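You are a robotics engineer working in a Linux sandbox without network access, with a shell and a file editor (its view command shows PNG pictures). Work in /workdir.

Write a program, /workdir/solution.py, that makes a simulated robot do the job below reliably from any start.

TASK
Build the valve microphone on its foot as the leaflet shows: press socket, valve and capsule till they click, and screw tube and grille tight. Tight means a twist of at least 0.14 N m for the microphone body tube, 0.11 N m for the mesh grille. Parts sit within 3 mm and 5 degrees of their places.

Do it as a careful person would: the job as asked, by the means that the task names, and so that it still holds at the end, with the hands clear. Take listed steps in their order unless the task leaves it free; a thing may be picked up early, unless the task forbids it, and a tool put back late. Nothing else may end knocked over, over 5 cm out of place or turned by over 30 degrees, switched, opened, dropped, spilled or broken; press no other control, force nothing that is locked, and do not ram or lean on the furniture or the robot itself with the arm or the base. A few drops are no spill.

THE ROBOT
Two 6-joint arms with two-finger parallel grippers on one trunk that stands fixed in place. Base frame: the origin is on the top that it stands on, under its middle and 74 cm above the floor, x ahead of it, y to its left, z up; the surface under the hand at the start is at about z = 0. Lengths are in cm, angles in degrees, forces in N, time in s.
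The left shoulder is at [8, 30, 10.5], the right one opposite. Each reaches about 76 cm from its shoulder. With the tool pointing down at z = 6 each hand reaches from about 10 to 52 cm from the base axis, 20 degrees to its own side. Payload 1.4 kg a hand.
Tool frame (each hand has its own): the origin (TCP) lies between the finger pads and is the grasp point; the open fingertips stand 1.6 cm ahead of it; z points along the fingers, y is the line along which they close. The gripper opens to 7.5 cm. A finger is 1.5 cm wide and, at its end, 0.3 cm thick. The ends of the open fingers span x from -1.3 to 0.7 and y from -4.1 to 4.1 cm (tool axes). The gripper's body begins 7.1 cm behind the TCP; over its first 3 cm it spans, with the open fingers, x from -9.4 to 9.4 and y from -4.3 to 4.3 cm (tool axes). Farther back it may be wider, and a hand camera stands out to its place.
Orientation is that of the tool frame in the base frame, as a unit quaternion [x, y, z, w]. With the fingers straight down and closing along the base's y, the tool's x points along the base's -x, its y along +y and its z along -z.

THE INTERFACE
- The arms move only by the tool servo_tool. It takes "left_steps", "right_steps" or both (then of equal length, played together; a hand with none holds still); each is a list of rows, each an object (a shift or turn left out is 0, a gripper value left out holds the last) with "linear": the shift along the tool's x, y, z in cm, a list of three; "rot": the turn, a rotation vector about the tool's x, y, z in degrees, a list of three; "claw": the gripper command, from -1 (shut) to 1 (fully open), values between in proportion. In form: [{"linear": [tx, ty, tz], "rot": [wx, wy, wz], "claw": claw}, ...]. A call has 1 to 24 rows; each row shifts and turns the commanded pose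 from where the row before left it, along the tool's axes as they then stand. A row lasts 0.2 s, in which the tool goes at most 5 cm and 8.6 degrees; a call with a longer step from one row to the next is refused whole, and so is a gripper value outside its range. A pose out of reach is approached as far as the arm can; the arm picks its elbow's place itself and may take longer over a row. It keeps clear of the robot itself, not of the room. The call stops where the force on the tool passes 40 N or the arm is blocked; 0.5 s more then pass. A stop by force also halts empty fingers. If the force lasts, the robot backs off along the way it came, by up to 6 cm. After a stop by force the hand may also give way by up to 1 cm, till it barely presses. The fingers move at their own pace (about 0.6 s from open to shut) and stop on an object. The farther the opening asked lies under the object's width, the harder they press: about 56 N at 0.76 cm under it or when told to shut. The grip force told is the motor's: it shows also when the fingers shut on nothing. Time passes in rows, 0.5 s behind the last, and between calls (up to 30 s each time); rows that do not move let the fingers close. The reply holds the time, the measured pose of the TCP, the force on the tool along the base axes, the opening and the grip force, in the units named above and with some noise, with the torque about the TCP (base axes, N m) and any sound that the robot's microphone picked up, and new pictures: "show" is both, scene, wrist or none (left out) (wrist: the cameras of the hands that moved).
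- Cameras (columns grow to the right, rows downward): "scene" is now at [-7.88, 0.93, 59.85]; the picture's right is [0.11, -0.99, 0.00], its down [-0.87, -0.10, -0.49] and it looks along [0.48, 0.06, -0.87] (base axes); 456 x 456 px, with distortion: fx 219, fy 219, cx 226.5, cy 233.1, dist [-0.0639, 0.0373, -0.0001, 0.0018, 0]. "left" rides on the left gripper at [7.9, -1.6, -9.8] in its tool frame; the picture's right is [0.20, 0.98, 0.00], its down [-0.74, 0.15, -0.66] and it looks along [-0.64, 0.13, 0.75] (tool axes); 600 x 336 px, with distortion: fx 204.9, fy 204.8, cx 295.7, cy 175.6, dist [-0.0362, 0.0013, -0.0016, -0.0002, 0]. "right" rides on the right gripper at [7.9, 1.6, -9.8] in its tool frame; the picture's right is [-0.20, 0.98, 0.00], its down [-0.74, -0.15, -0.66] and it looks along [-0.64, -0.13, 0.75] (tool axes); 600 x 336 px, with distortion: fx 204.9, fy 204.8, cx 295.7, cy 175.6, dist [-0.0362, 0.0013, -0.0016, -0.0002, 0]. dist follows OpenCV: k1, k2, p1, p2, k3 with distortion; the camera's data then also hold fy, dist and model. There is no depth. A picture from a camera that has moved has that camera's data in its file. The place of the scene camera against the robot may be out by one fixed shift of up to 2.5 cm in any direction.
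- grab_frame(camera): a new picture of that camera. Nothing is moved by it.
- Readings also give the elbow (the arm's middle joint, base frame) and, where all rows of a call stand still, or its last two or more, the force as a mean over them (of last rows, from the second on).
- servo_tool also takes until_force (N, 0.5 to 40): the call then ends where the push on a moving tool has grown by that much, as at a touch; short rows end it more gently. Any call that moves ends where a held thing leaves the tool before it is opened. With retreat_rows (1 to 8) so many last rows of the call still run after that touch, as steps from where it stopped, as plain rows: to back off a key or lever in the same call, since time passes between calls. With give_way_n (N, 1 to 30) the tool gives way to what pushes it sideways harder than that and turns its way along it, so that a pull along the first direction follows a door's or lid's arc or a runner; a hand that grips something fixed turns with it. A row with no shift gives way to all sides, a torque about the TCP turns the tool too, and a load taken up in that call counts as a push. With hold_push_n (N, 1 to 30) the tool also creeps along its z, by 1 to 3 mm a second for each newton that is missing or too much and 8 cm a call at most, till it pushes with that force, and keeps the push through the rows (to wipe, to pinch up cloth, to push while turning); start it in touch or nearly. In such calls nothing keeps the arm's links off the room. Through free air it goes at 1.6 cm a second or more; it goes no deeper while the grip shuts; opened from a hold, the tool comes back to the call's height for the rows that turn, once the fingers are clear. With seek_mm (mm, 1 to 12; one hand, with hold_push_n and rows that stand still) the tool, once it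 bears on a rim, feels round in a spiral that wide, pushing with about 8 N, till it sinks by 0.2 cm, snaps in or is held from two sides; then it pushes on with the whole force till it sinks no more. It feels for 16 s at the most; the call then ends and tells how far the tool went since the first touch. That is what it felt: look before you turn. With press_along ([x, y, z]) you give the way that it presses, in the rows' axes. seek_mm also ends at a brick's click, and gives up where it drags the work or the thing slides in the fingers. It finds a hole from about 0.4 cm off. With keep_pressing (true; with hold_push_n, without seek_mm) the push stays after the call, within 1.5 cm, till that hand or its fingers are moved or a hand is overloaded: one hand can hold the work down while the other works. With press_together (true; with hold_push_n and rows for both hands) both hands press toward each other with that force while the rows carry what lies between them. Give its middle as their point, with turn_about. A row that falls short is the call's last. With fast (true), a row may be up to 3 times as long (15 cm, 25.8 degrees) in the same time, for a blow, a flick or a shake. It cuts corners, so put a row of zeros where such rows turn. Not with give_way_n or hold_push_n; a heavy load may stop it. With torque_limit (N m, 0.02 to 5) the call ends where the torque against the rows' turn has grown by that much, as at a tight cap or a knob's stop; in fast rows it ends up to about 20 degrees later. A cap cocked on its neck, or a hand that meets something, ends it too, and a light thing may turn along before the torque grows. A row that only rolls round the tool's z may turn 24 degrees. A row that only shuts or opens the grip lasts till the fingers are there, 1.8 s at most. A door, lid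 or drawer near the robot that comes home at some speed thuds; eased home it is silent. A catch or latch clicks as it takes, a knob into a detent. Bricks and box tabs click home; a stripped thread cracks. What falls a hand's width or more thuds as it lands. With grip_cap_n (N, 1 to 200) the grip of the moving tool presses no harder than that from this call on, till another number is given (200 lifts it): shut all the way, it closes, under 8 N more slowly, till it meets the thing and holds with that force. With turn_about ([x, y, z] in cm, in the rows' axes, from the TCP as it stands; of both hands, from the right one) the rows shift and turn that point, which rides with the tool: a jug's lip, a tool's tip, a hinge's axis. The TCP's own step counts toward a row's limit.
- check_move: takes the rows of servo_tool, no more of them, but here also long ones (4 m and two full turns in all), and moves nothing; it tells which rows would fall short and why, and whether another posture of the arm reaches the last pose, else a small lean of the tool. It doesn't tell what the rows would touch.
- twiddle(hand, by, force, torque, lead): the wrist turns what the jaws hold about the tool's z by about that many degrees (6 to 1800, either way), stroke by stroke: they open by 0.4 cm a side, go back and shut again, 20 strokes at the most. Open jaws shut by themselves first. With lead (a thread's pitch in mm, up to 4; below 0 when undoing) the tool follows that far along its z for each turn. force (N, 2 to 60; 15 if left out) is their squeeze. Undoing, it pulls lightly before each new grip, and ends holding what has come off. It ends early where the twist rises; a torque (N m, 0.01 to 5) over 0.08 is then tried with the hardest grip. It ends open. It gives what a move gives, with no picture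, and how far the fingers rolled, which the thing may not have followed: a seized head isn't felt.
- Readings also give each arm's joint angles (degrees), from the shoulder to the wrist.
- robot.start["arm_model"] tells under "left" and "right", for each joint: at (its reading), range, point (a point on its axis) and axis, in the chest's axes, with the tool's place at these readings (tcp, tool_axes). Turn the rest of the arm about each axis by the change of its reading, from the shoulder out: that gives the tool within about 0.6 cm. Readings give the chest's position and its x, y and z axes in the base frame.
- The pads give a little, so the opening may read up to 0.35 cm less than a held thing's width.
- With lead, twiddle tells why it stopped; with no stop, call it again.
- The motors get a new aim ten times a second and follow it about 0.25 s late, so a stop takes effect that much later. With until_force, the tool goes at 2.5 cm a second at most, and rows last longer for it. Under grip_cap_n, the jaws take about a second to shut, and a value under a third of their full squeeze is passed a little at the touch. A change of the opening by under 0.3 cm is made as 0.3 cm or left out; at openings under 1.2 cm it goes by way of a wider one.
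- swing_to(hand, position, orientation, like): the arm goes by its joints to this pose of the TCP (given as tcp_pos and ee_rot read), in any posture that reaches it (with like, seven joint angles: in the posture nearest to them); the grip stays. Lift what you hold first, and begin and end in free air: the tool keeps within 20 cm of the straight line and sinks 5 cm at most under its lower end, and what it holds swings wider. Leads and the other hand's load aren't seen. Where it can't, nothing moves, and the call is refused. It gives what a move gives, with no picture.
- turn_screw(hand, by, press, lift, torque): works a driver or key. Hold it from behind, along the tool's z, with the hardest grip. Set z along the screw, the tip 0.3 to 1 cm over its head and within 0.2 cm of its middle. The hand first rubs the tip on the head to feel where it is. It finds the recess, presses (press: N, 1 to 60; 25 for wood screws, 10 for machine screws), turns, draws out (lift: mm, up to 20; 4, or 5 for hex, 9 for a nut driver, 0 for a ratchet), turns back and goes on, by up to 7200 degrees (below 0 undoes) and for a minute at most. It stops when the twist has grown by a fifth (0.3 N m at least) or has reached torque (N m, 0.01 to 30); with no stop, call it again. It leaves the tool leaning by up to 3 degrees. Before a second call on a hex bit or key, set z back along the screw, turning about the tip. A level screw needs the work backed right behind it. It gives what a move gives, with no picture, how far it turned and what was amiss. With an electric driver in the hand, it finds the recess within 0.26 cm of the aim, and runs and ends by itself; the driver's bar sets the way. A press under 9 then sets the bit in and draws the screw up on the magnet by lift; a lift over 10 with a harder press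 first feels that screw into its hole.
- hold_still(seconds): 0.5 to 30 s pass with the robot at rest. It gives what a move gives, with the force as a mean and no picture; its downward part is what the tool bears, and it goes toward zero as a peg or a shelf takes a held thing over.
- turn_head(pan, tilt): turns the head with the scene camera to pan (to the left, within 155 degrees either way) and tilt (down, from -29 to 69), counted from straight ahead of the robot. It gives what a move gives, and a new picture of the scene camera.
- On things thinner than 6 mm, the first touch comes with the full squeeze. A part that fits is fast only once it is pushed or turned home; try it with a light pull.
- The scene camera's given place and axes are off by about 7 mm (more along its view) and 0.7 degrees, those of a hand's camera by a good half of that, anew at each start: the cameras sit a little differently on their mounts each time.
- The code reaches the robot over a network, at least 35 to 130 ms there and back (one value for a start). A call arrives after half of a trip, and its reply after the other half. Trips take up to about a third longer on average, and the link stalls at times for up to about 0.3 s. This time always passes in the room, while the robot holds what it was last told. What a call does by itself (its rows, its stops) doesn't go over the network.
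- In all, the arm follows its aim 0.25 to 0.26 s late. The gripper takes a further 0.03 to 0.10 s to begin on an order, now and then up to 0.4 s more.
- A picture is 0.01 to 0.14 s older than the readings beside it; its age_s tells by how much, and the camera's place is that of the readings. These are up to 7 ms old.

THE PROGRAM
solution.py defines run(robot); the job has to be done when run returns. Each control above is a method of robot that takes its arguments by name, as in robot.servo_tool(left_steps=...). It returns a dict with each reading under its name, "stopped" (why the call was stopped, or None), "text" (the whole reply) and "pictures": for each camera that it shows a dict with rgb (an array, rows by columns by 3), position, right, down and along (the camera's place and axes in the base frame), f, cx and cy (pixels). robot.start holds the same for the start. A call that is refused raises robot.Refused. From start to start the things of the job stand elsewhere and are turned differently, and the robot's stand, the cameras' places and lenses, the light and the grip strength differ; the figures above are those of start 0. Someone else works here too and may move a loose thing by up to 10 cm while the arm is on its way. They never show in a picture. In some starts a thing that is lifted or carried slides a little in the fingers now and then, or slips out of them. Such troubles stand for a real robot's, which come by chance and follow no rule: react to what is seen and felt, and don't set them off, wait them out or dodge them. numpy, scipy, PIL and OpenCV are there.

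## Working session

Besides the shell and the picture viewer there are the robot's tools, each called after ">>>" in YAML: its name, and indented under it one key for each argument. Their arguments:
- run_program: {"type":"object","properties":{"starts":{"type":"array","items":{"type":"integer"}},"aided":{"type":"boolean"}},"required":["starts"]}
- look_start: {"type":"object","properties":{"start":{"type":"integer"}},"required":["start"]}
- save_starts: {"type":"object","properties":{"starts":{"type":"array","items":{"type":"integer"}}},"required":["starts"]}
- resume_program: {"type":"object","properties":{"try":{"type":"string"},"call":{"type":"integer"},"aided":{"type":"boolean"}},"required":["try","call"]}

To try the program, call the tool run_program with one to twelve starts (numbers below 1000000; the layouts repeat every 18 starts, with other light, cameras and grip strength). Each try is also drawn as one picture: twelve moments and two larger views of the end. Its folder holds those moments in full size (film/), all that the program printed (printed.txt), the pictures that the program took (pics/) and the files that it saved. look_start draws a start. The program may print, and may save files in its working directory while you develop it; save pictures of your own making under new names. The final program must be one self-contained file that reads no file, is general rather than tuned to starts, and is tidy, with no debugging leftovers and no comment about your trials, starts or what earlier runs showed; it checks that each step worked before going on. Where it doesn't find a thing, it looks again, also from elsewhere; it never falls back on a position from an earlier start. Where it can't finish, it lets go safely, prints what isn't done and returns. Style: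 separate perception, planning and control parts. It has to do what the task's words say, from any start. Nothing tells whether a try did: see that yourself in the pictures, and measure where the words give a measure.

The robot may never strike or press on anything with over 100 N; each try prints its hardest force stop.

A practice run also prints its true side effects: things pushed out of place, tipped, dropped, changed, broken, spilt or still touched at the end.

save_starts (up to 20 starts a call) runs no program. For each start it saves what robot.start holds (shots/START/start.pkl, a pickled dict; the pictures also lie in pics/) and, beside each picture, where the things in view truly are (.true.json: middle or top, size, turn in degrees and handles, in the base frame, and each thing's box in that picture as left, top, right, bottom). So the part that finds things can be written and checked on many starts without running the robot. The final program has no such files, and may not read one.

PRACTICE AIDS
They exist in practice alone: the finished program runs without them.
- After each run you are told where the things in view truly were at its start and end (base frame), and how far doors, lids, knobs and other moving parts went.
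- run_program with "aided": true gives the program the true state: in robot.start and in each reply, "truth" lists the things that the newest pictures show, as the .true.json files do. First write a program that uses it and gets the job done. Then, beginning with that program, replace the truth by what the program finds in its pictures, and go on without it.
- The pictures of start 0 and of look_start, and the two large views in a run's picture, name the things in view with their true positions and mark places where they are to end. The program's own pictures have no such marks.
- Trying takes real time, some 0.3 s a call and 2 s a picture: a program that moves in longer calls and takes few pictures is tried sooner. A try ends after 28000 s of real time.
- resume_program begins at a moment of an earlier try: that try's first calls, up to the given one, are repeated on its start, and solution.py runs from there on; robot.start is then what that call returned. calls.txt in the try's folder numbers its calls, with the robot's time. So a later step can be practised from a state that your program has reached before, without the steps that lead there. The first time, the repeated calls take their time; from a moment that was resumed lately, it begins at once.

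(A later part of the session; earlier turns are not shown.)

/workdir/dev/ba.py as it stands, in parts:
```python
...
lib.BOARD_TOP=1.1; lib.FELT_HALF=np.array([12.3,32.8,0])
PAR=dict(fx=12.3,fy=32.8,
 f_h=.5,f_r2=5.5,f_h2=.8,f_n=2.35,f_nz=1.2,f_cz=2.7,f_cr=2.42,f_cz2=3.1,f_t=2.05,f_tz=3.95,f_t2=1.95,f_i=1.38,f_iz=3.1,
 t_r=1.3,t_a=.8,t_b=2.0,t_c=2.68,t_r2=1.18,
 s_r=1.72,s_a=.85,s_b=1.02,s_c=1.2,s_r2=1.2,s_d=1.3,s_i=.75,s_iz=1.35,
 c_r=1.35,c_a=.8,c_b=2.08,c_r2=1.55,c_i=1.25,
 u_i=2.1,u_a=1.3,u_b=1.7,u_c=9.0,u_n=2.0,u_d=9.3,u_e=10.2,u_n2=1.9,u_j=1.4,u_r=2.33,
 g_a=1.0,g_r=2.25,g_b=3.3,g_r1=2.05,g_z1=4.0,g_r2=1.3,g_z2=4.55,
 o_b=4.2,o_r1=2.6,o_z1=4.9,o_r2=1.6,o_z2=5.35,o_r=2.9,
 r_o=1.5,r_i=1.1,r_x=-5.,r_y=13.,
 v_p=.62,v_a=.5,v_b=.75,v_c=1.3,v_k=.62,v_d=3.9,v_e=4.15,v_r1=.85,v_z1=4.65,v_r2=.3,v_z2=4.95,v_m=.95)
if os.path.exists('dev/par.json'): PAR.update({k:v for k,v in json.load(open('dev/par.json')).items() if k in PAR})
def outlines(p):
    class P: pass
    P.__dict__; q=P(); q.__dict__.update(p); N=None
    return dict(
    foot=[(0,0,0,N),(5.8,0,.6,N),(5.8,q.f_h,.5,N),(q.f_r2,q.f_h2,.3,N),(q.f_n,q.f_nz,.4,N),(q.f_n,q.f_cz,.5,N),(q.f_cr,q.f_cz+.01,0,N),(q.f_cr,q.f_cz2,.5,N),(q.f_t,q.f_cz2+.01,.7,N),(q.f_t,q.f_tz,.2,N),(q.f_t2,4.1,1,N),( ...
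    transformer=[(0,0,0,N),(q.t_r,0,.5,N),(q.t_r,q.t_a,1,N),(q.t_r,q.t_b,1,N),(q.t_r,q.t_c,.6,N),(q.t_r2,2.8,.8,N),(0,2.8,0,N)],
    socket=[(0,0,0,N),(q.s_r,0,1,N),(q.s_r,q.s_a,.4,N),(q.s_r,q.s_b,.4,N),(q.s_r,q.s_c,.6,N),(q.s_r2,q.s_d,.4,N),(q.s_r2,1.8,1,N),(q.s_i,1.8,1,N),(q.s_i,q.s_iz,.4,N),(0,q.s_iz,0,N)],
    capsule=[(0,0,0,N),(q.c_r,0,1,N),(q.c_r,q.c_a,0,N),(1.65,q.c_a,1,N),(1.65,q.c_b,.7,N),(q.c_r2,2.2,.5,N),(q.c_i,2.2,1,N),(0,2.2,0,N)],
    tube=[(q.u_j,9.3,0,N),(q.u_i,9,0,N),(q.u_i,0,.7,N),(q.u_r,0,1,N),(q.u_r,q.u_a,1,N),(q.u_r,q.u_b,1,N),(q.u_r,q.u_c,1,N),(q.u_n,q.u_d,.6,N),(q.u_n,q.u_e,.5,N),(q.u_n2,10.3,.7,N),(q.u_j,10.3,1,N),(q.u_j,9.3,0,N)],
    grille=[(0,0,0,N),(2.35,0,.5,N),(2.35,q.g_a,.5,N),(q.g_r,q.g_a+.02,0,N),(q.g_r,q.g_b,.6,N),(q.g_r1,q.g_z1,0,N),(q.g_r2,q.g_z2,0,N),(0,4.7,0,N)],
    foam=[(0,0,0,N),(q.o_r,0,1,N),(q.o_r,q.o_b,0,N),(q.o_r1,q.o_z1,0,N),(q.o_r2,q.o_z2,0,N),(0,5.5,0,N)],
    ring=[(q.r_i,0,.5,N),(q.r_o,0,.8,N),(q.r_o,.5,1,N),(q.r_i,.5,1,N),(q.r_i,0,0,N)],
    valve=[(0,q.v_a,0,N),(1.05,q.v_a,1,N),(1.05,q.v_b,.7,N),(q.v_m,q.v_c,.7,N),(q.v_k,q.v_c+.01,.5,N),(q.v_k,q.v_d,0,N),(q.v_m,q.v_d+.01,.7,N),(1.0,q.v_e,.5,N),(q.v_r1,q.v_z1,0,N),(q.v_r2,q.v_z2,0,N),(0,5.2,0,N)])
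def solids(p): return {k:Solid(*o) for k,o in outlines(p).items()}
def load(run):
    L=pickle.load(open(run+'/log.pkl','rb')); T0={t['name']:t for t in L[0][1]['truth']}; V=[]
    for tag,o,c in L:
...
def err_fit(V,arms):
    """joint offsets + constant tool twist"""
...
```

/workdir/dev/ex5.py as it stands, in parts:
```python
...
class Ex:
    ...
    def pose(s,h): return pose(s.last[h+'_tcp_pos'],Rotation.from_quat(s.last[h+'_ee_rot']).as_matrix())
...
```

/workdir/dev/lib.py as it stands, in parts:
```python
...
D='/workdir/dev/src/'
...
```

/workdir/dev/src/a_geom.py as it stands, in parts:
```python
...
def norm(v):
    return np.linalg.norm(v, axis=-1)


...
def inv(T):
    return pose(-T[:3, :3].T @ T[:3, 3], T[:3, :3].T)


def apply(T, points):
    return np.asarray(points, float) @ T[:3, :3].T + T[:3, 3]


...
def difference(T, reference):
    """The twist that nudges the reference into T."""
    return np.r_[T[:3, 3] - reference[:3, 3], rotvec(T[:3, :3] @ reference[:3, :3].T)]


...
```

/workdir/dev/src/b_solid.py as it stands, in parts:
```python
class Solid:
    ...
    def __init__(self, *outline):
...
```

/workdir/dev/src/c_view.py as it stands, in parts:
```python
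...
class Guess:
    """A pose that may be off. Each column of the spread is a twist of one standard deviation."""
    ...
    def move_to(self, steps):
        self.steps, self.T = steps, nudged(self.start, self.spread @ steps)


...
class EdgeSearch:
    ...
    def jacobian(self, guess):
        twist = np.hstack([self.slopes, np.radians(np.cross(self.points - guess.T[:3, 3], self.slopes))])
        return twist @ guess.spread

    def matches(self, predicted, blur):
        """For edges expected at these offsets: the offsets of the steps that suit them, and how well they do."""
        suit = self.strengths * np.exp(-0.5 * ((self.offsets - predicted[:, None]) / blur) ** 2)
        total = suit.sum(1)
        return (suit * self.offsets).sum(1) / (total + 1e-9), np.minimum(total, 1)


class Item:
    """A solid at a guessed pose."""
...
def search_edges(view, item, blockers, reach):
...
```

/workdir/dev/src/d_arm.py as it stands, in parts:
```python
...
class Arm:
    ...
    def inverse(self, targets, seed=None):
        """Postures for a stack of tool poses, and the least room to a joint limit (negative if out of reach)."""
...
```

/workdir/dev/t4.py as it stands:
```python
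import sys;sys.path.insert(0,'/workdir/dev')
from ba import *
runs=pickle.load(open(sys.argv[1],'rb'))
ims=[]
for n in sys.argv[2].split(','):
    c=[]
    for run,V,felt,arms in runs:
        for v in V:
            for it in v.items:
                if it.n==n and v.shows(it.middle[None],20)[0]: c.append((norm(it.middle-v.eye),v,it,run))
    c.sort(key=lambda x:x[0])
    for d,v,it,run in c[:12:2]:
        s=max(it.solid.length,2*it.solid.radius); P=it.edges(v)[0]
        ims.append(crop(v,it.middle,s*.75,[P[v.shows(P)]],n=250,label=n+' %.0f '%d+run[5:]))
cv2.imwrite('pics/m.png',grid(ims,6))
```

View /workdir/pics/m.png

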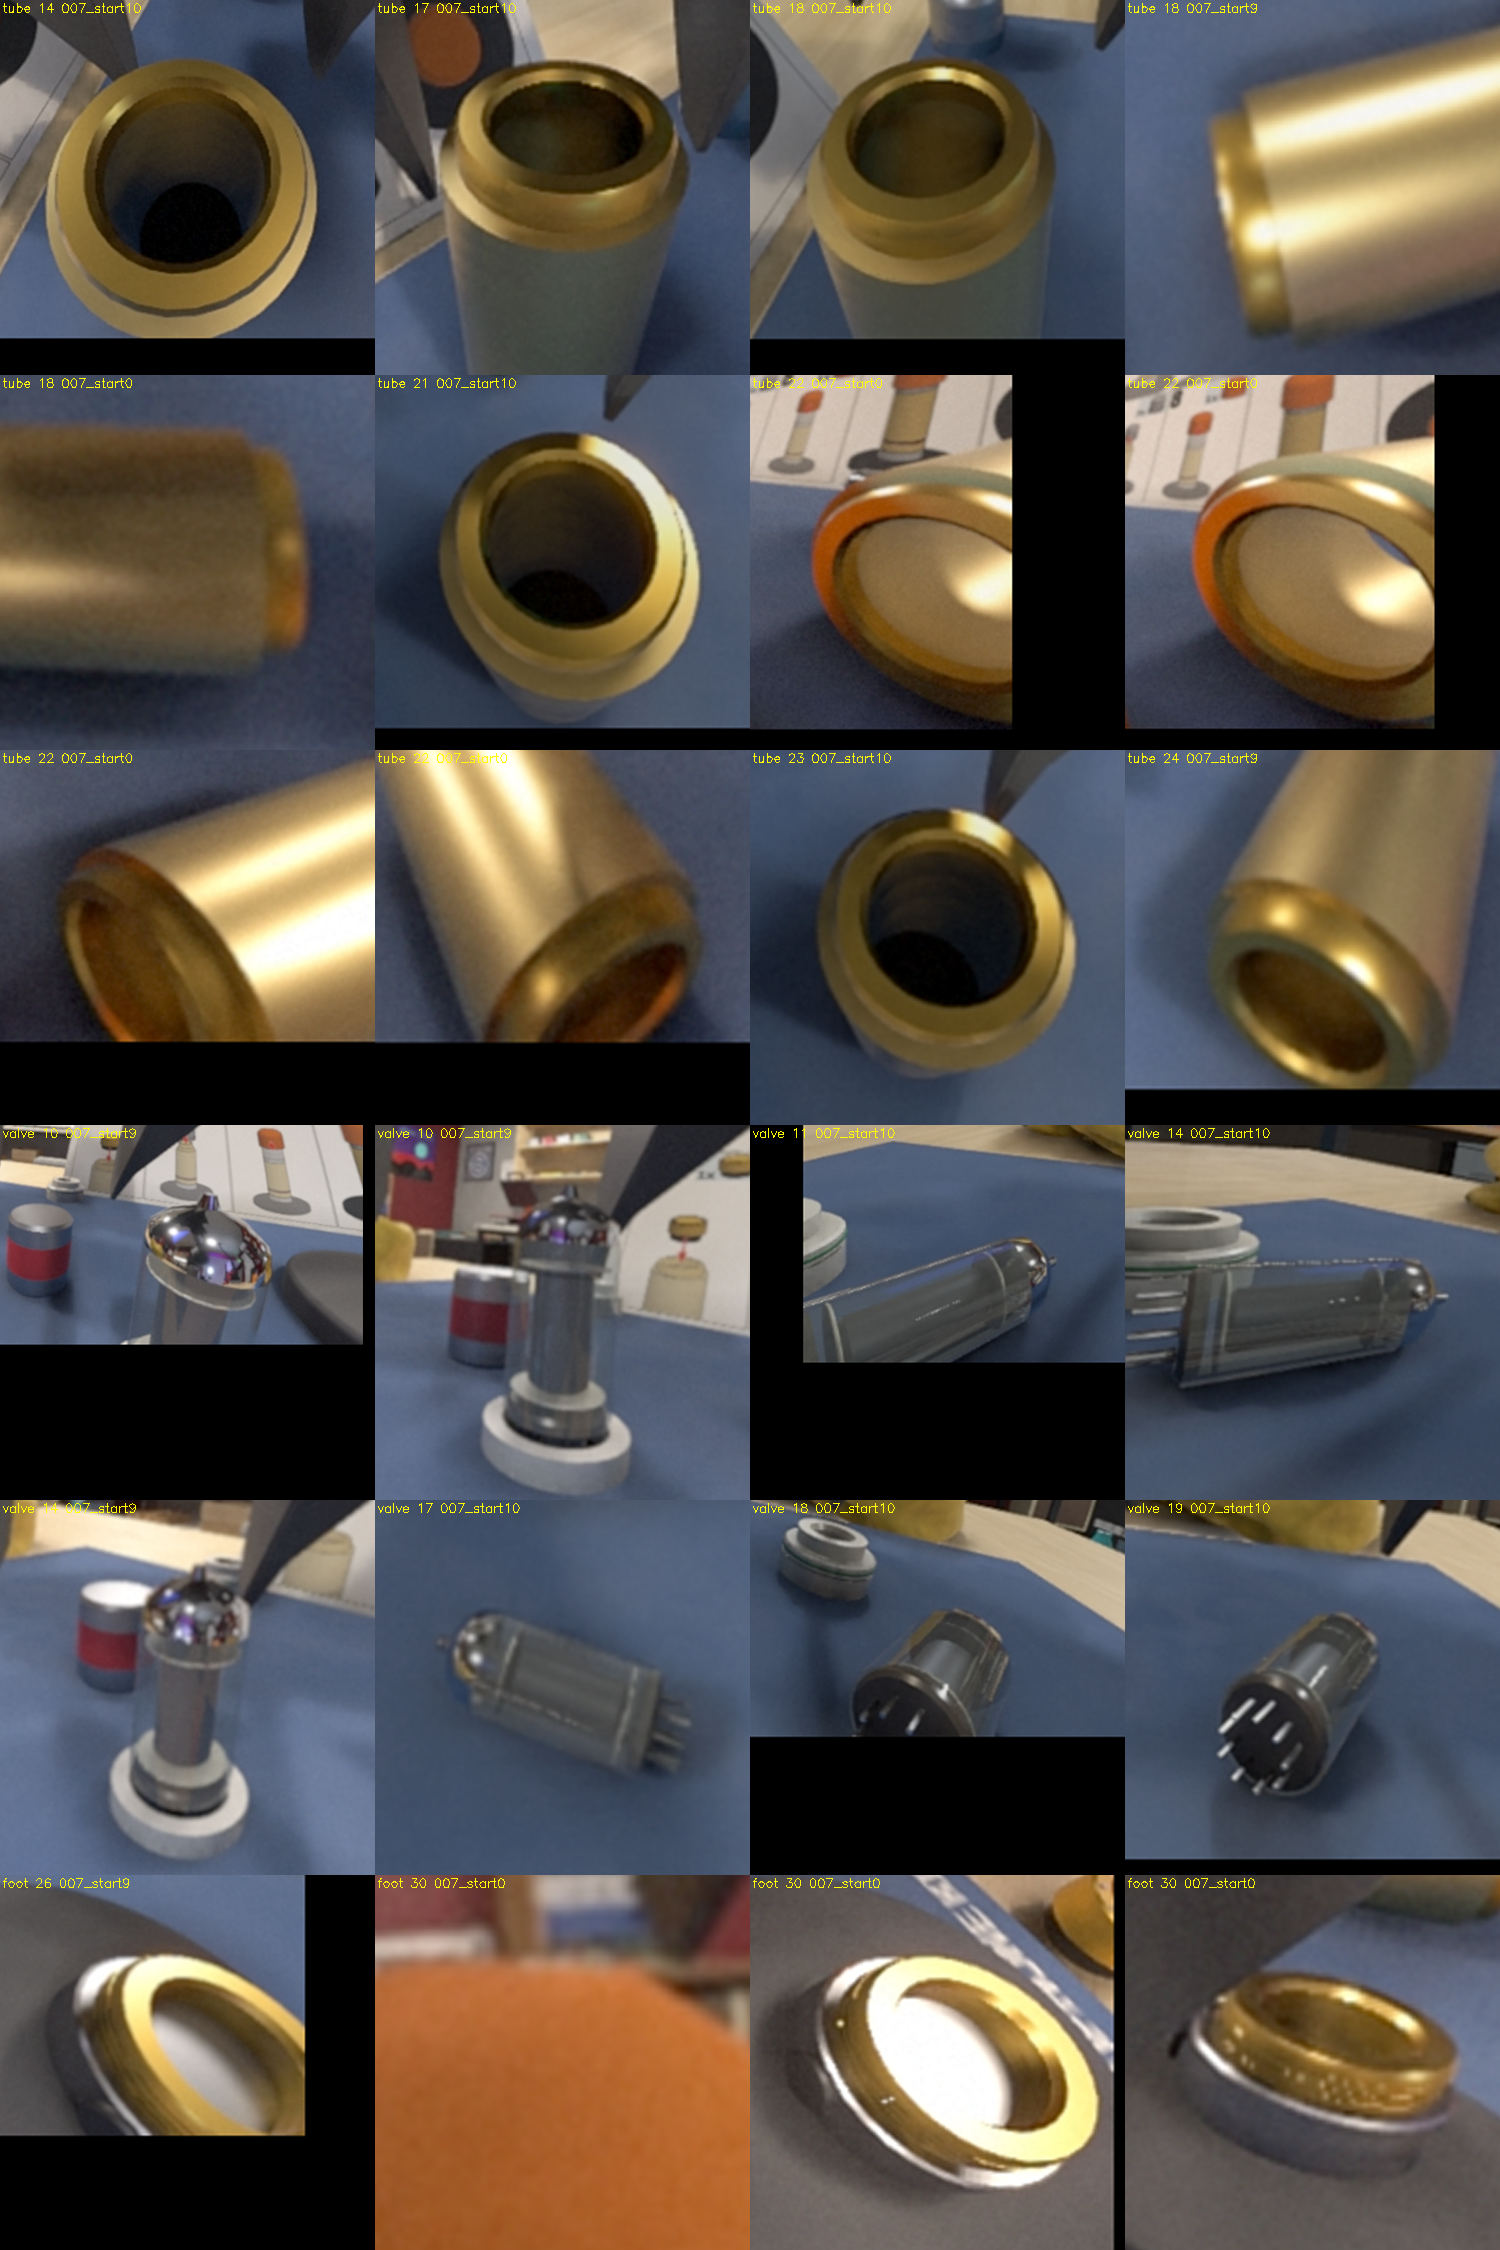

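```bash
cd /workdir; export OMP_NUM_THREADS=1; python - <<'E'
s=open('dev/ba.py').read()
a=s.index('PAR=dict'); b=s.index('def solids')
s=s[:a]+'''PAR=dict(fx=12.3,fy=32.8,
 f_h=.5,f_r2=5.5,f_h2=.8,f_n=2.35,f_nz=1.2,f_cz=2.9,f_cr=2.42,f_cz2=3.1,f_t=2.05,f_i=1.38,f_iz=3.1,f_R=5.8,f_top=4.1,
 t_r=1.3,t_a=.8,t_b=2.0,t_c=2.68,t_r2=1.18,t_top=2.8,
 s_r=1.72,s_a=.93,s_c=1.2,s_r2=1.2,s_d=1.3,s_i=.78,s_iz=1.25,s_top=1.8,
 c_r=1.35,c_a=.8,c_b=2.08,c_r2=1.55,c_i=1.25,c_R=1.65,c_top=2.2,
 u_i=2.1,u_a=1.3,u_b=1.7,u_c=9.5,u_n=2.0,u_j=1.42,u_r=2.33,u_top=10.3,
 g_a=1.0,g_r=2.25,g_b=3.4,g_r1=2.1,g_z1=4.0,g_r2=1.5,g_z2=4.5,g_R=2.35,g_r3=.8,g_top=4.7,
 o_b=4.2,o_r1=2.6,o_z1=4.9,o_r2=1.6,o_z2=5.35,o_r=2.9,o_top=5.5,
 r_o=1.5,r_i=1.1,r_h=.5,
 v_R=1.05,v_a=.6,v_b=.75,v_c=1.2,v_k=.6,v_d=3.7,v_e=4.15,v_r0=.92,v_r1=.75,v_z1=4.6,v_r2=.3,v_z2=4.88,v_m=.92)
if os.path.exists('dev/par.json'): PAR.update({k:v for k,v in json.load(open('dev/par.json')).items() if k in PAR})
PAR['r_x']=-5.;PAR['r_y']=13.
def outlines(p):
    class P: pass
    q=P(); q.__dict__.update(p); N=None
    return dict(
    foot=[(0,0,0,N),(q.f_R,0,.6,N),(q.f_R,q.f_h,.5,N),(q.f_r2,q.f_h2,0,N),(q.f_n,q.f_nz,.4,N),(q.f_n,q.f_cz,.5,N),(q.f_cr,q.f_cz2,.5,N),(q.f_t,q.f_cz2,.7,N),(q.f_t,q.f_top,1,N),(q.f_i,q.f_top,1,N),(q.f_i,q.f_iz,.7,N),(0,q.f_iz,0,N)],
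    transformer=[(0,0,0,N),(q.t_r,0,.5,N),(q.t_r,q.t_a,1,N),(q.t_r,q.t_b,1,N),(q.t_r,q.t_c,.6,N),(q.t_r2,q.t_top,.8,N),(0,q.t_top,0,N)],
    socket=[(0,0,0,N),(q.s_r,0,1,N),(q.s_r,q.s_a,.3,N),(q.s_r,q.s_c,.5,N),(q.s_r2,q.s_d,.4,N),(q.s_r2,q.s_top,1,N),(q.s_i,q.s_top,1,N),(q.s_i,q.s_iz,.3,N),(0,q.s_iz,0,N)],
    capsule=[(0,0,0,N),(q.c_r,0,1,N),(q.c_r,q.c_a,0,N),(q.c_R,q.c_a,1,N),(q.c_R,q.c_b,.7,N),(q.c_r2,q.c_top,.3,N),(q.c_i,q.c_top,1,N),(0,q.c_top,0,N)],
    tube=[(q.u_j,q.u_c-.2,0,N),(q.u_i,q.u_c-.2,0,N),(q.u_i,0,.7,N),(q.u_r,0,1,N),(q.u_r,q.u_a,1,N),(q.u_r,q.u_b,1,N),(q.u_r,q.u_c,1,N),(q.u_n,q.u_c,.6,N),(q.u_n,q.u_top,.8,N),(q.u_j,q.u_top,1,N),(q.u_j,q.u_c-.2,0,N)],
    grille=[(0,0,0,N),(q.g_R,0,.5,N),(q.g_R,q.g_a,.5,N),(q.g_r,q.g_a+.02,0,N),(q.g_r,q.g_b,.6,N),(q.g_r1,4.0,0,N),(q.g_r2,4.45,0,N),(q.g_r3,q.g_top-.05,0,N),(0,q.g_top,0,N)],
    foam=[(0,0,0,N),(q.o_r,0,1,N),(q.o_r,q.o_b,0,N),(q.o_r1,q.o_z1,0,N),(q.o_r2,q.o_z2,0,N),(0,q.o_top,0,N)],
    ring=[(q.r_i,0,.5,N),(q.r_o,0,.8,N),(q.r_o,q.r_h,1,N),(q.r_i,q.r_h,1,N),(q.r_i,0,0,N)],
    valve=[(0,q.v_a,0,N),(q.v_R,q.v_a,1,N),(q.v_R,q.v_e,0,N),(q.v_r0,q.v_e+.01,.7,N),(q.v_r1,q.v_z1,0,N),(q.v_r2,q.v_z2,0,N),(0,q.v_z2+.05,0,N)],
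    core=[(0,q.v_c-.05,0,N),(q.v_m,q.v_c-.05,0,N),(q.v_m,q.v_c,.7,N),(q.v_k,q.v_c,.5,N),(q.v_k,q.v_d,0,N),(q.v_m,q.v_d,.7,N),(q.v_m,q.v_d+.05,0,N),(0,q.v_d+.05,0,N)])
'''+s[b:]
open('dev/ba.py','w').write(s)
E
cat > dev/ba4.py <<'E'
import sys;sys.path.insert(0,'/workdir/dev')
from ba import *
import scipy.sparse as sp
runs=pickle.load(open(sys.argv[1],'rb'))
keys=[k for k in PAR if k not in('r_x','r_y')]; p0=np.array([PAR[k] for k in keys]); sig=np.full(len(keys),.12)
for k in('f_R','f_top','t_top','s_top','c_top','u_top','g_top','o_top'): sig[keys.index(k)]=.03
for run,V,felt,arms in runs:
    felt.guess=Guess(felt.guess.T,np.diag([.04,.04,0,0,0,.35])[:,[0,1,5]]); cores={}
    for v in V:
        v.smooth=None
        T=v.carrier.T; v.carrier=Guess(v.pred,np.diag([.5,.5,.5,1.2,1.2,1.2])); v.carrier.move_to(np.linalg.solve(v.carrier.spread,difference(T,v.pred)))
        v.items=[i for i in v.items if i.n!='core']
        for it in list(v.items):
            if it.n=='valve':
                if id(it) not in cores: c=Item(None,it.guess); c.n='core'; cores[id(it)]=c
                v.items.append(cores[id(it)])
def corners(p): return {k:np.array([r[:2] for r in o],float) for k,o in outlines({**PAR,**dict(zip(keys,p))}).items()}
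dC={k:np.stack([(corners(p0+1e-3*e)[k]-c)*1e3 for e in np.eye(len(keys))],-1) for k,c in corners(p0).items()}
p=p0.copy()
for reach in eval(sys.argv[3]):
    S=solids({**PAR,**dict(zip(keys,p))}); lib.FELT_HALF=np.array([p[0],p[1],0]); srch=[]; G={}
    for run,V,felt,arms in runs:
        felt.__init__(felt.guess)
        for v in V:
            if v.score<.27: continue
            v.smooth=cv2.GaussianBlur(v.rgb.astype(np.float32),(0,0),.6)
            for it in v.items: it.solid=S[it.n]
            for it in [felt]+v.items:
                s=search_edges(v,it,[b for b in v.items if not(b.n in('core','valve') and getattr(it,'n','') in('core','valve'))],reach)
                if s is None: continue
                L=apply(inv(it.guess.T),s.points); sl=s.slopes@it.guess.T[:3,:3]; Js=np.zeros((len(L),len(keys)))
                if it is felt:
                    for k in (0,1): Js[:,k]=sl[:,k]*np.sign(L[:,k])*(np.abs(np.abs(L[:,k])-p[k])<1e-3)
                else:
                    r=norm(L[:,:2]); f=np.c_[r,L[:,2]]; so=it.solid; d=f[:,None]-so.corners[:-1]; sh=((d*so.runs).sum(-1)/(so.runs**2).sum(-1)).clip(0,1)
                    i=norm(d-sh[...,None]*so.runs).argmin(1); sh=sh[np.arange(len(i)),i][:,None,None]; D=dC[it.n][i]*(1-sh)+dC[it.n][i+1]*sh
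                    Js=D[:,0]*((sl[:,:2]*L[:,:2]).sum(1)/r)[:,None]+D[:,1]*sl[:,2:]
                srch.append((s,Js*sig,s.jacobian(it.guess),-s.jacobian(v.carrier))); G[id(it.guess)]=it.guess; G[id(v.carrier)]=v.carrier
            v.smooth=None
    G=list(G.values()); ends=len(keys)+np.cumsum([0]+[len(g.steps) for g in G]); slot={id(g):np.arange(a,b) for g,a,b in zip(G,ends,ends[1:])}
    steps=np.concatenate([(p-p0)/sig]+[g.steps for g in G]); ch=np.zeros(ends[-1])
    for blur in np.geomspace(reach/2.2,max(reach/5,.6),4):
        H=np.eye(len(ch)); b=-steps.copy(); tot={}
        for s,Js,Ji,Jv in srch:
            J=np.hstack([Js,Ji,Jv]); ix=np.r_[np.arange(len(keys)),slot[id(s.item.guess)],slot[id(s.view.carrier)]]
            t,su=s.matches(J@ch[ix],blur); W=J.T*(s.weights*su/(su+.25)/(.3+blur*blur/2))*.3; H[np.ix_(ix,ix)]+=W@J; b[ix]+=W@t
            tot[getattr(s.item,'n','felt')]=tot.get(getattr(s.item,'n','felt'),0)+np.array([s.weights@su,s.weights.sum()])
        ch=np.linalg.solve(H,b)
    steps=steps+ch; p=p0+sig*steps[:len(keys)]
    for g in G: g.move_to(steps[slot[id(g)]])
    print(reach,{k:round(a/b,2).item() for k,(a,b) in tot.items()})
Hi=np.linalg.inv(H)
for g in G: g.covariance=g.spread@Hi[np.ix_(slot[id(g)],slot[id(g)])]@g.spread.T
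print(' '.join('%s=%.2f(%.2f)'%(k,x,e) for k,x,e in zip(keys,p,sig*np.sqrt(np.diag(Hi)[:len(keys)]))))
S=solids({**PAR,**dict(zip(keys,p))})
for run,V,felt,arms in runs:
    print(run,'ring',apply(inv(felt.guess.T),V[0].items[0].guess.T[:3,3]),felt.guess.steps); err_fit([v for v in V if v.score>=.27],arms)
    for v in V:
        for it in v.items: it.solid=S[it.n]
json.dump(dict(zip(keys,p.round(3))),open('dev/par.json','w')); pickle.dump(runs,open(sys.argv[2],'wb'))
E
sed -i 's/^lib.BOARD_TOP=1.1; lib.FELT_HALF.*/lib.BOARD_TOP=1.1; lib.FELT_HALF=np.array([12.3,32.8,0])/' dev/ba.py; rm dev/ba0.pkl dev/ba1.pkl
time python dev/ba4.py dev/ba2.pkl dev/ba3.pkl "(6,5,4,3,3,2,2,2)";  python dev/t4.py dev/ba3.pkl foot,socket,valve,tube,capsule,grille,foam
```

```text
6 {'felt': 0.65, 'grille': 0.56, 'transformer': 0.63, 'socket': 0.65, 'valve': 0.56, 'core': 0.44, 'ring': 0.72, 'foot': 0.66, 'tube': 0.62, 'capsule': 0.7, 'foam': 0.72}
5 {'felt': 0.65, 'grille': 0.56, 'transformer': 0.6, 'socket': 0.63, 'valve': 0.51, 'core': 0.4, 'ring': 0.68, 'foot': 0.63, 'tube': 0.61, 'capsule': 0.64, 'foam': 0.71}
4 {'felt': 0.64, 'grille': 0.52, 'transformer': 0.56, 'socket': 0.6, 'valve': 0.44, 'core': 0.34, 'ring': 0.63, 'foot': 0.59, 'tube': 0.58, 'capsule': 0.57, 'foam': 0.69}
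3 {'felt': 0.63, 'grille': 0.47, 'transformer': 0.51, 'socket': 0.56, 'valve': 0.37, 'core': 0.28, 'ring': 0.58, 'foot': 0.53, 'tube': 0.54, 'capsule': 0.51, 'foam': 0.66}
3 {'felt': 0.63, 'grille': 0.48, 'transformer': 0.51, 'socket': 0.56, 'valve': 0.37, 'core': 0.29, 'ring': 0.57, 'foot': 0.53, 'tube': 0.54, 'capsule': 0.52, 'foam': 0.66}
2 {'felt': 0.63, 'grille': 0.48, 'transformer': 0.51, 'socket': 0.57, 'valve': 0.37, 'core': 0.29, 'ring': 0.58, 'foot': 0.53, 'tube': 0.55, 'capsule': 0.53, 'foam': 0.67}
2 {'felt': 0.63, 'grille': 0.48, 'transformer': 0.51, 'socket': 0.57, 'valve': 0.38, 'core': 0.3, 'ring': 0.58, 'foot': 0.53, 'tube': 0.55, 'capsule': 0.54, 'foam': 0.68}
2 {'felt': 0.63, 'grille': 0.48, 'transformer': 0.51, 'socket': 0.57, 'valve': 0.38, 'core': 0.3, 'ring': 0.58, 'foot': 0.53, 'tube': 0.55, 'capsule': 0.54, 'foam': 0.68}
fx=12.16(0.00) fy=32.69(0.01) f_h=1.11(0.01) f_r2=5.59(0.04) f_h2=1.22(0.02) f_n=2.33(0.01) f_nz=1.81(0.02) f_cz=2.90(0.12) f_cr=2.42(0.12) f_cz2=2.84(0.01) f_t=1.95(0.00) f_i=1.43(0.00) f_iz=3.05(0.01) f_R=5.74(0.00) f_top=4.08(0.01) t_r=1.28(0.00) t_a=0.76(0.01) t_b=1.96(0.01) t_c=2.62(0.01) t_r2=1.20(0.00) t_top=2.78(0.01) s_r=1.75(0.00) s_a=1.10(0.01) s_c=1.11(0.01) s_r2=1.30(0.00) s_d=1.20(0.01) s_i=0.85(0.00) s_iz=1.07(0.02) s_top=1.75(0.00) c_r=1.25(0.01) c_a=0.87(0.01) c_b=2.12(0.01) c_r2=1.56(0.01) c_i=1.25(0.00) c_R=1.62(0.00) c_top=2.23(0.01) u_i=2.16(0.01) u_a=1.21(0.01) u_b=1.69(0.01) u_c=9.54(0.01) u_n=1.97(0.00) u_j=1.37(0.00) u_r=2.32(0.00) u_top=10.27(0.01) g_a=1.20(0.01) g_r=2.31(0.00) g_b=3.60(0.01) g_r1=2.22(0.01) g_z1=4.00(0.12) g_r2=1.87(0.01) g_z2=4.50(0.12) g_R=2.34(0.00) g_r3=1.44(0.04) g_top=4.75(0.01) o_b=4.27(0.01) o_r1=2.26(0.02) o_z1=5.08(0.02) o_r2=1.47(0.05) o_z2=5.43(0.02) o_r=2.88(0.00) o_top=5.50(0.03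) r_o=1.41(0.00) r_i=0.99(0.00) r_h=0.49(0.01) v_R=0.98(0.00) v_a=0.79(0.01) v_b=0.75(0.12) v_c=1.13(0.01) v_k=0.59(0.00) v_d=3.99(0.01) v_e=4.34(0.01) v_r0=0.95(0.00) v_r1=0.83(0.02) v_z1=4.57(0.02) v_r2=0.25(0.06) v_z2=4.87(0.03) v_m=0.99(0.00)
runs/005_start0 ring [-4.95 13.03  1.1 ] [-0.7  -0.19 -0.03]
left [ 2.42 -1.89  2.26 -3.77  0.97  1.14 -0.41  0.31 -0.22  0.11 -0.57 -0.08] res [0.23 0.25 0.23 0.34 0.5  0.45]
right [ 1.03  0.64 -0.46 -0.86  1.07 -3.79 -0.31  0.04 -0.48 -0.41 -0.55 -0.16] res [0.16 0.09 0.09 0.26 0.29 0.26]
runs/005_start8 ring [-4.96 13.03  1.1 ] [-0.82 -0.04 -0.08]
left [ 0.43  0.25  0.94 -0.82  0.89 -1.68  0.12  0.21  0.55 -0.03  0.12  0.04] res [0.09 0.07 0.08 0.34 0.26 0.37]
right [-1.21  0.87  0.25  1.33 -1.41 -2.66  0.2  -0.01 -0.22  0.11  0.04 -0.11] res [0.09 0.12 0.14 0.14 0.16 0.26]
runs/007_start0 ring [-4.98 13.07  1.1 ] [-0.28 -2.07 -0.02]
left [ 0.36 -2.93  3.16 -3.95 -0.01 -0.86 -0.41  0.4  -0.01 -0.12 -0.33 -0.01] res [0.2  0.31 0.36 0.29 0.24 0.35]
right [ 0.86 -0.81  0.7  -1.22  0.57 -3.89 -0.21  0.08 -0.41 -0.3  -0.59 -0.17] res [0.1  0.09 0.08 0.27 0.21 0.39]
runs/007_start9 ring [-4.96 13.02  1.1 ] [-1.9  -0.31 -0.26]
left [-0.21  1.35 -0.65  1.13  0.79 -2.34  0.19 -0.26 -0.01 -0.37  0.17  0.13] res [0.21 0.33 0.24 0.3  0.24 0.49]
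right [ 0.42 -0.02  0.68 -1.    0.07  1.09 -0.93 -0.24  0.21  0.3  -0.2   0.07] res [0.19 0.14 0.09 0.29 0.4  0.31]
runs/007_start10 ring [-4.97 13.    1.1 ] [-0.58  0.1  -0.06]
left [ 2.26 -2.59  2.64 -4.03  1.03 -1.93 -0.34  0.95 -0.44 -0.41 -0.21 -0.04] res [0.32 0.49 0.32 0.46 1.08 0.27]
right [-0.15  1.47 -1.3   2.57  1.21 -2.61  0.22  0.38 -0.18  0.12  0.11 -0.15] res [0.23 0.49 0.22 0.2  0.3  0.24]
real	0m41.038s
user	0m40.598s
sys	0m0.400s
```

View /workdir/pics/m.png

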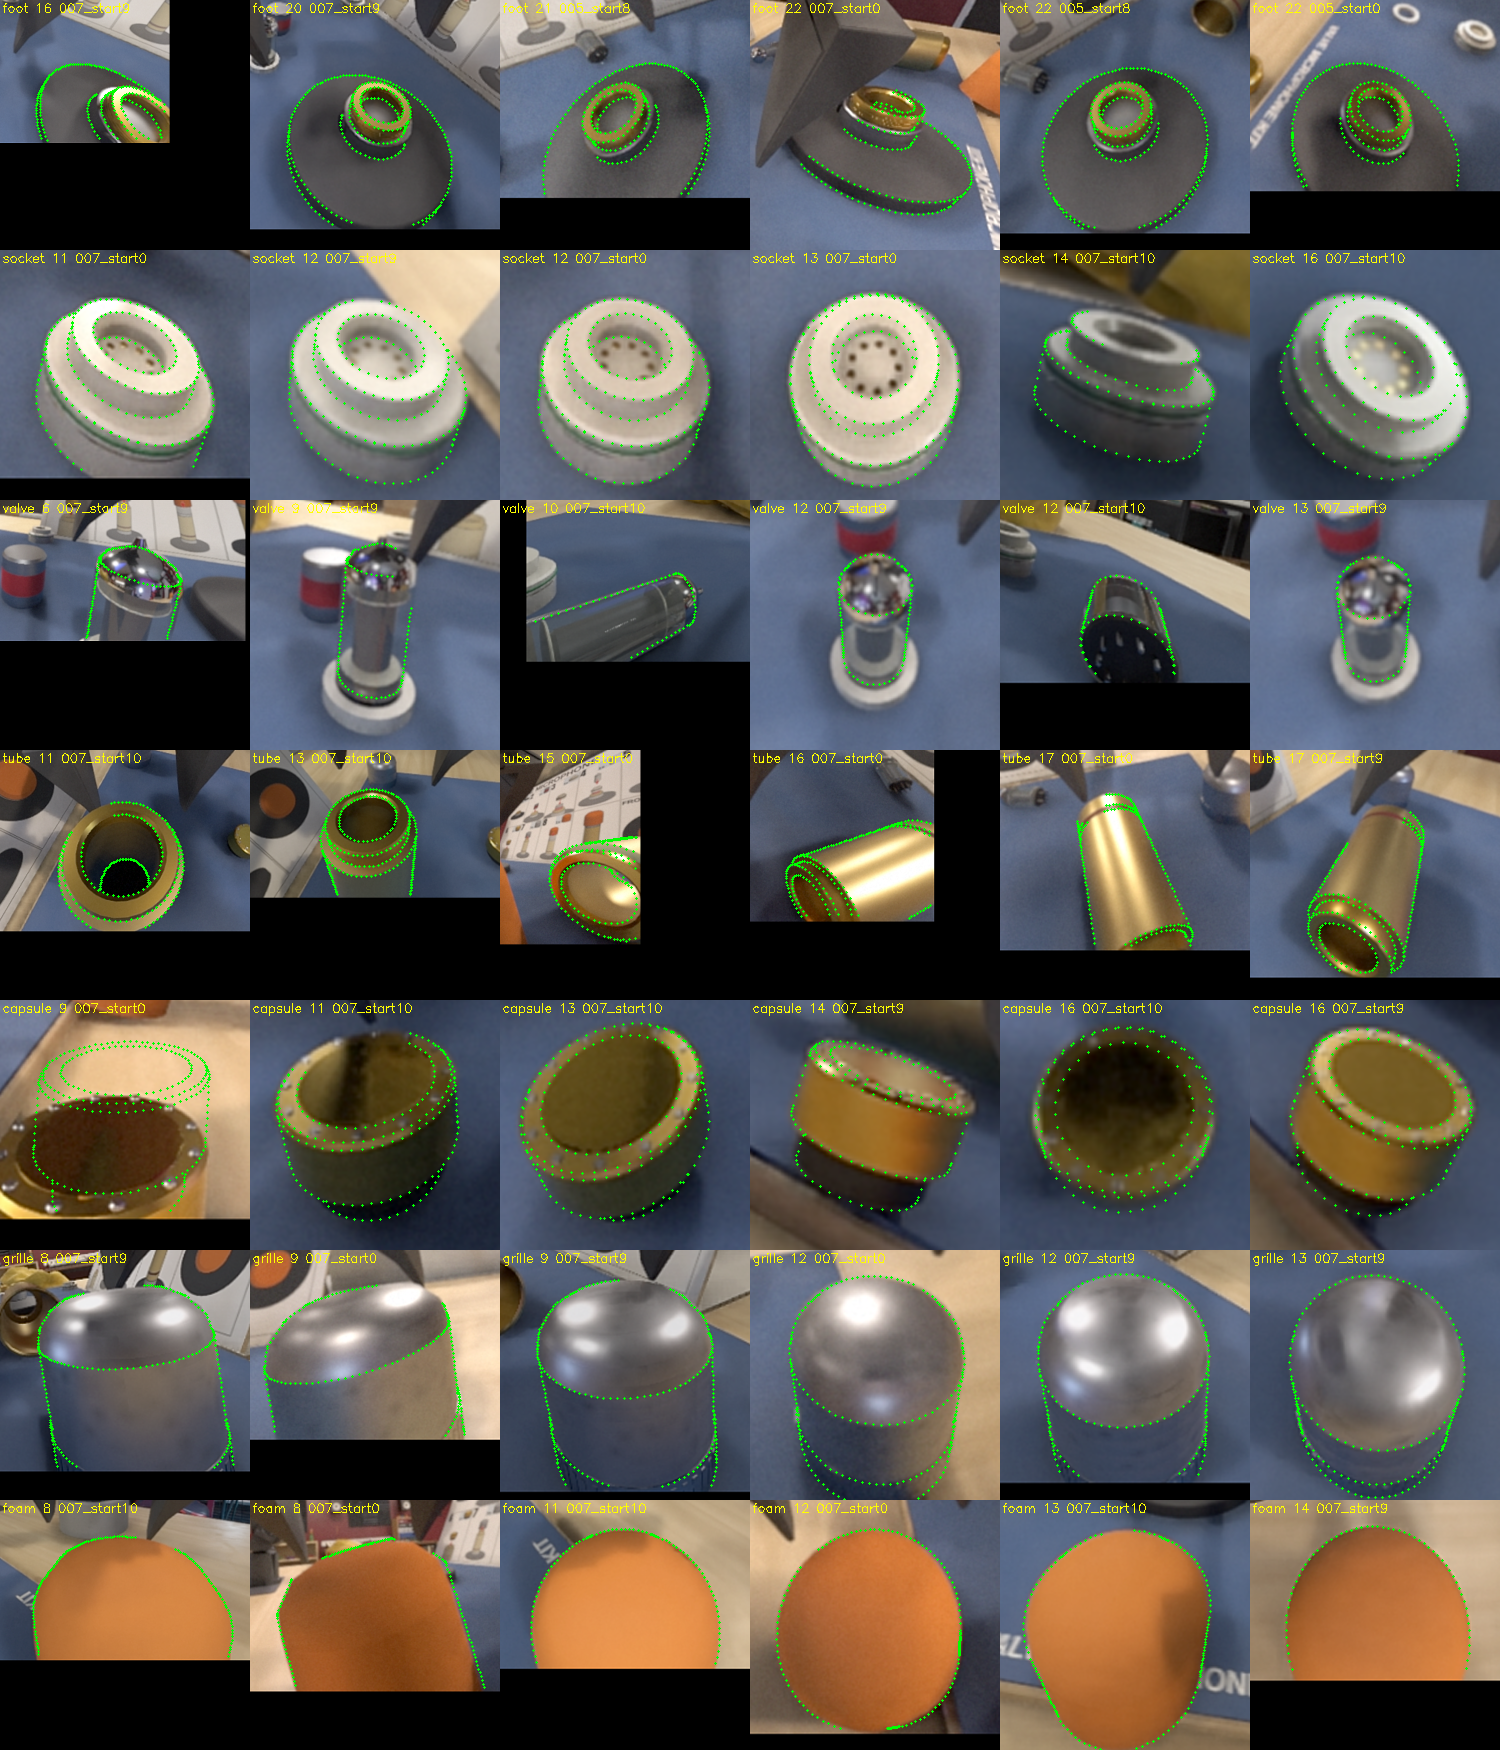

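```bash
cd /workdir; export OMP_NUM_THREADS=1; cat > dev/k1.py <<'E'
import sys;sys.path.insert(0,'/workdir/dev')
from ba import *
runs=pickle.load(open('dev/ba3.pkl','rb')); out=[]
for run,V,felt,arms in runs:
    L=pickle.load(open(run+'/log.pkl','rb')); cm={o['time']:c for t,o,c in L}
    for h in arms:
        a=arms[h]; rows=[]; prev=None
        for v in V:
            if v.h!=h: continue
            q=np.array(v.o[h+'_joint angles'])[a.real]; c=cm[v.o['time']]; qc=None
            if c is not None:
                c=c[h]
                if not isinstance(c,np.ndarray): c=pose(*c)
                qc=a.inverse(c,q)[0][0]
            if v.score>=.27:
                P=np.linalg.inv(v.carrier.covariance)-np.diag(1/np.array([.5,.5,.5,1.2,1.2,1.2])**2)*.999
                e0=difference(v.pred,v.read)
                rows.append(dict(q=q,qc=qc,prev=prev,read=v.read,true=v.carrier.T,cov=v.carrier.covariance,tag=v.tag,force=v.o[h+'_wrist_force']))
            prev=q
        out.append((run,h,a,rows))
pickle.dump(out,open('dev/kin.pkl','wb'))
for run,h,a,rows in out[4:5]+out[8:9]:
    for r in rows: print(r['q'].round(),None if r['qc'] is None else r['qc']-r['q'],difference(r['true'],r['read']),np.sqrt(np.diag(r['cov'])).max().round(2))
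E
python dev/k1.py
```

```text
[ 1. 25. 76. 80. 89.  1.] None [ 0.46  0.47 -0.25 -0.95 -3.87 -1.67] 0.24
[  0.  -9. 105.  84.  89.   0.] [-0.3  -0.58  0.7   0.38  0.7  -0.3 ] [ 0.46  0.3  -0.31 -0.14 -4.49 -1.22] 0.13
[ 34.  22.  91.  50.  81. -25.] [ 0.08  0.78 -0.81 -1.02 -0.58 -0.99] [ 0.55 -0.93  0.24 -1.69 -3.85 -0.63] 0.16
[ 32.  22.  90.  52. 101.  36.] [-0.32  0.71 -0.74  0.6   0.73  0.85] [ 0.23 -0.5   0.23 -1.36 -3.62 -1.32] 0.16
[ 47.  35.  74.  72.  98. -69.] [-0.39  1.23  0.27 -0.28 -0.65 -0.72] [-0.19 -1.83 -0.39 -2.46 -2.35 -1.07] 0.14
[ 19.   6. 114.  56.  84. -71.] [-0.14  0.72  0.87  0.38 -0.59 -0.59] [ 0.49 -1.09  0.06 -1.2  -3.9  -1.06] 0.08
[  6.  -3. 125.  39. 100.  26.] [-0.36  0.51  0.96 -1.3   0.8   0.75] [ 0.32  0.26  0.42 -0.01 -4.12 -1.31] 0.18
[  9. -11. 134.  37. 120.  54.] [ 0.47 -0.64  0.71  0.19  1.    1.02] [-0.09  0.41  0.58  0.09 -3.61 -0.73] 0.11
[ -5.  -4. 136.  10.  53. -37.] [-0.31 -0.04  0.5  -0.12  0.68  0.68] [ 0.36 -0.07  1.07  0.92 -4.69 -0.7 ] 0.07
[ 16.   8. 111.  54.  82. -46.] [ 0.56  0.9  -0.94  0.58  0.75 -0.62] [ 0.7  -0.67  0.02 -1.13 -4.13 -0.73] 0.09
[ -4.   7. 111.  40.  83. -17.] [-0.38  0.67  0.6  -1.04  0.1   0.76] [ 0.53  0.31  0.5   0.52 -4.1  -1.48] 0.26
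[-11.   2. 118.  29.  86.  -6.] [-0.44 -0.98  0.83 -1.21  0.54  0.95] [ 0.36  0.59  0.7   1.16 -4.03 -1.23] 0.28
[ -5.   0. 131.   8.  80. -10.] [ 0.24 -0.81  0.51 -0.81 -0.87 -0.98] [ 0.3   0.57  1.08  1.02 -4.28 -0.56] 0.25
[ -5.  -6. 139.   2.  79. -10.] [-0.37 -0.76  0.86 -1.36 -0.65 -0.08] [ 0.22  0.38  1.2   1.16 -4.26 -0.55] 0.23
[  8.  15. 101.  62.  90. -76.] [ 0.28  0.81  0.54  0.54 -0.59  0.59] [ 0.58 -0.56 -0.07 -0.57 -3.82 -0.89] 0.12
[  0.  -9. 105.  84.  90.  -1.] [-0.1  -0.68  0.6   0.68  0.1   1.2 ] [ 0.46  0.35 -0.32 -0.04 -4.5  -1.37] 0.13
[ 0. 26. 67. 88. 90.  1.] None [-0.05  0.08  0.11  0.98 -4.46 -4.38] 0.49
[  0.  -9. 105.  84.  90.   0.] [-0.1  -0.88  0.8  -0.22  0.3  -0.19] [-0.12  0.13  0.1   1.17 -5.12 -4.1 ] 0.15
[ 52.  27.  74.  62.  80. -31.] [ 0.37  0.98  0.65 -0.17  0.44  0.75] [-0.1  -1.8   0.55 -2.24 -5.42 -3.55] 0.09
[  60.   21.   86.   72.   86. -102.] [-0.04  0.86  0.93  0.48 -0.35 -0.6 ] [-0.75 -2.55  0.55 -3.1  -4.13 -4.25] 0.05
[  62.   20.   88.   71.   94. -106.] [ 0.54 -1.25  0.79 -0.17  0.96 -0.62] [-0.77 -2.49  0.5  -2.63 -3.48 -3.99] 0.06
[ 72. -17. 132.  59.  76. -66.] [ 0.22 -0.42  0.05 -0.36 -0.69  0.67] [-0.67 -2.47  0.47 -4.59 -3.8  -3.93] 0.19
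[ 77. -14. 128.  62.  84. -61.] [ 0.08  0.33 -0.87  0.86  0.45  0.42] [-0.89 -2.55  0.43 -4.3  -2.66 -4.16] 0.13
[ 53. -16. 135.  62.  50. -91.] [-0.08 -0.32  0.51 -0.43 -1.14 -0.59] [-0.37 -2.15  0.2  -5.13 -5.62 -3.08] 0.22
[ 60. -18. 136.  60.  54. -88.] [ 0.43 -0.08  0.79 -0.72  0.68  0.79] [-0.38 -2.22  0.31 -5.34 -4.79 -3.44] 0.2
[ 49. -11. 125.  59.  97.  47.] [-0.2   0.75  0.59 -0.69 -0.17 -0.29] [-0.56 -1.44  0.35 -1.92 -4.6  -4.13] 0.08
[  5. -13. 128.  55. 117.  73.] [ 0.51  0.58  0.64 -0.22  0.89 -0.37] [-0.44 -0.41  0.58  1.56 -3.11 -3.18] 0.11
[ -2. -21. 133.  59. 113.  71.] [-0.24 -0.46  0.66  0.88 -0.55 -0.52] [-0.41 -0.31  0.54  1.82 -3.36 -3.78] 0.14
[ 16. -26. 144.  65. 139.  94.] [-0.01  0.23  0.49 -0.35  0.95  0.58] [-0.6  -0.85  0.34  0.6  -2.16 -2.9 ] 0.1
[  5. -19. 141.  51. 131.  77.] [-0.54  0.31 -1.04 -0.55 -1.06 -0.95] [-0.49 -0.56  0.58  1.53 -2.48 -3.09] 0.1
[ -3.  -3. 117.  60.  88. -25.] [-0.27  0.5   0.51 -0.41 -0.36 -0.72] [ 0.06  0.18  0.33  1.97 -5.15 -4.13] 0.13
[-16.   5. 110.  49.  97.  22.] [ 0.18  0.57  0.81 -0.08 -0.58  0.47] [-0.56  0.5   0.57  3.48 -3.52 -3.39] 0.25
[ -8.  -2. 124.  44. 117.  60.] [ 0.28 -0.84  0.53 -0.44  0.83  0.8 ] [-0.57 -0.02  0.69  2.42 -2.52 -3.27] 0.09
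[ -0.  -3. 127.  42. 130.  69.] [ 0.28  0.04  0.58 -0.62  1.04  0.66] [-0.64 -0.37  0.71  2.   -2.12 -2.81] 0.1
[  8.   6. 119.  59. 140.  95.] [ 0.29  0.81 -0.79  0.49  1.05  0.78] [-0.54 -0.7   0.38  0.86 -1.89 -2.78] 0.14
[-20.   6. 112.  63.  92.  91.] [-0.43 -0.76 -1.21  0.7  -0.63 -0.73] [-0.6   0.1   0.18  2.89 -3.73 -4.28] 0.12
[-32. -24. 139.  62.  94.  70.] [-0.18 -0.51  0.73  0.51  0.6  -0.56] [-0.79  0.43  0.2   3.64 -3.14 -4.25] 0.12
[-20. -24. 139.  64. 106.  88.] [ 0.29 -0.26 -0.42  0.69  0.78  0.62] [-0.51  0.09  0.32  2.4  -3.09 -3.9 ] 0.14
[  2. -22. 143.  62. 132.  97.] [0.39 0.17 0.56 0.55 1.18 0.54] [-0.42 -0.61  0.27  0.81 -2.37 -3.19] 0.13
[ 13. -29. 148.  70. 137. 102.] [ 6.11 -3.74  2.89  5.26  3.32  3.89] [-0.43 -0.87  0.14  0.26 -2.47 -3.04] 0.13
[-26. -26. 138.  76.  98. 108.] [-14.55 -13.3   10.61  -5.7   -9.7    2.29] [-0.48  0.25  0.14  2.71 -3.51 -4.62] 0.17
[  0.  -5. 110.  87.  94.  26.] [ -0.2   -4.68  -4.    -3.02  -3.7  -26.09] [-0.1   0.14 -0.35  0.55 -5.16 -4.16] 0.14
```

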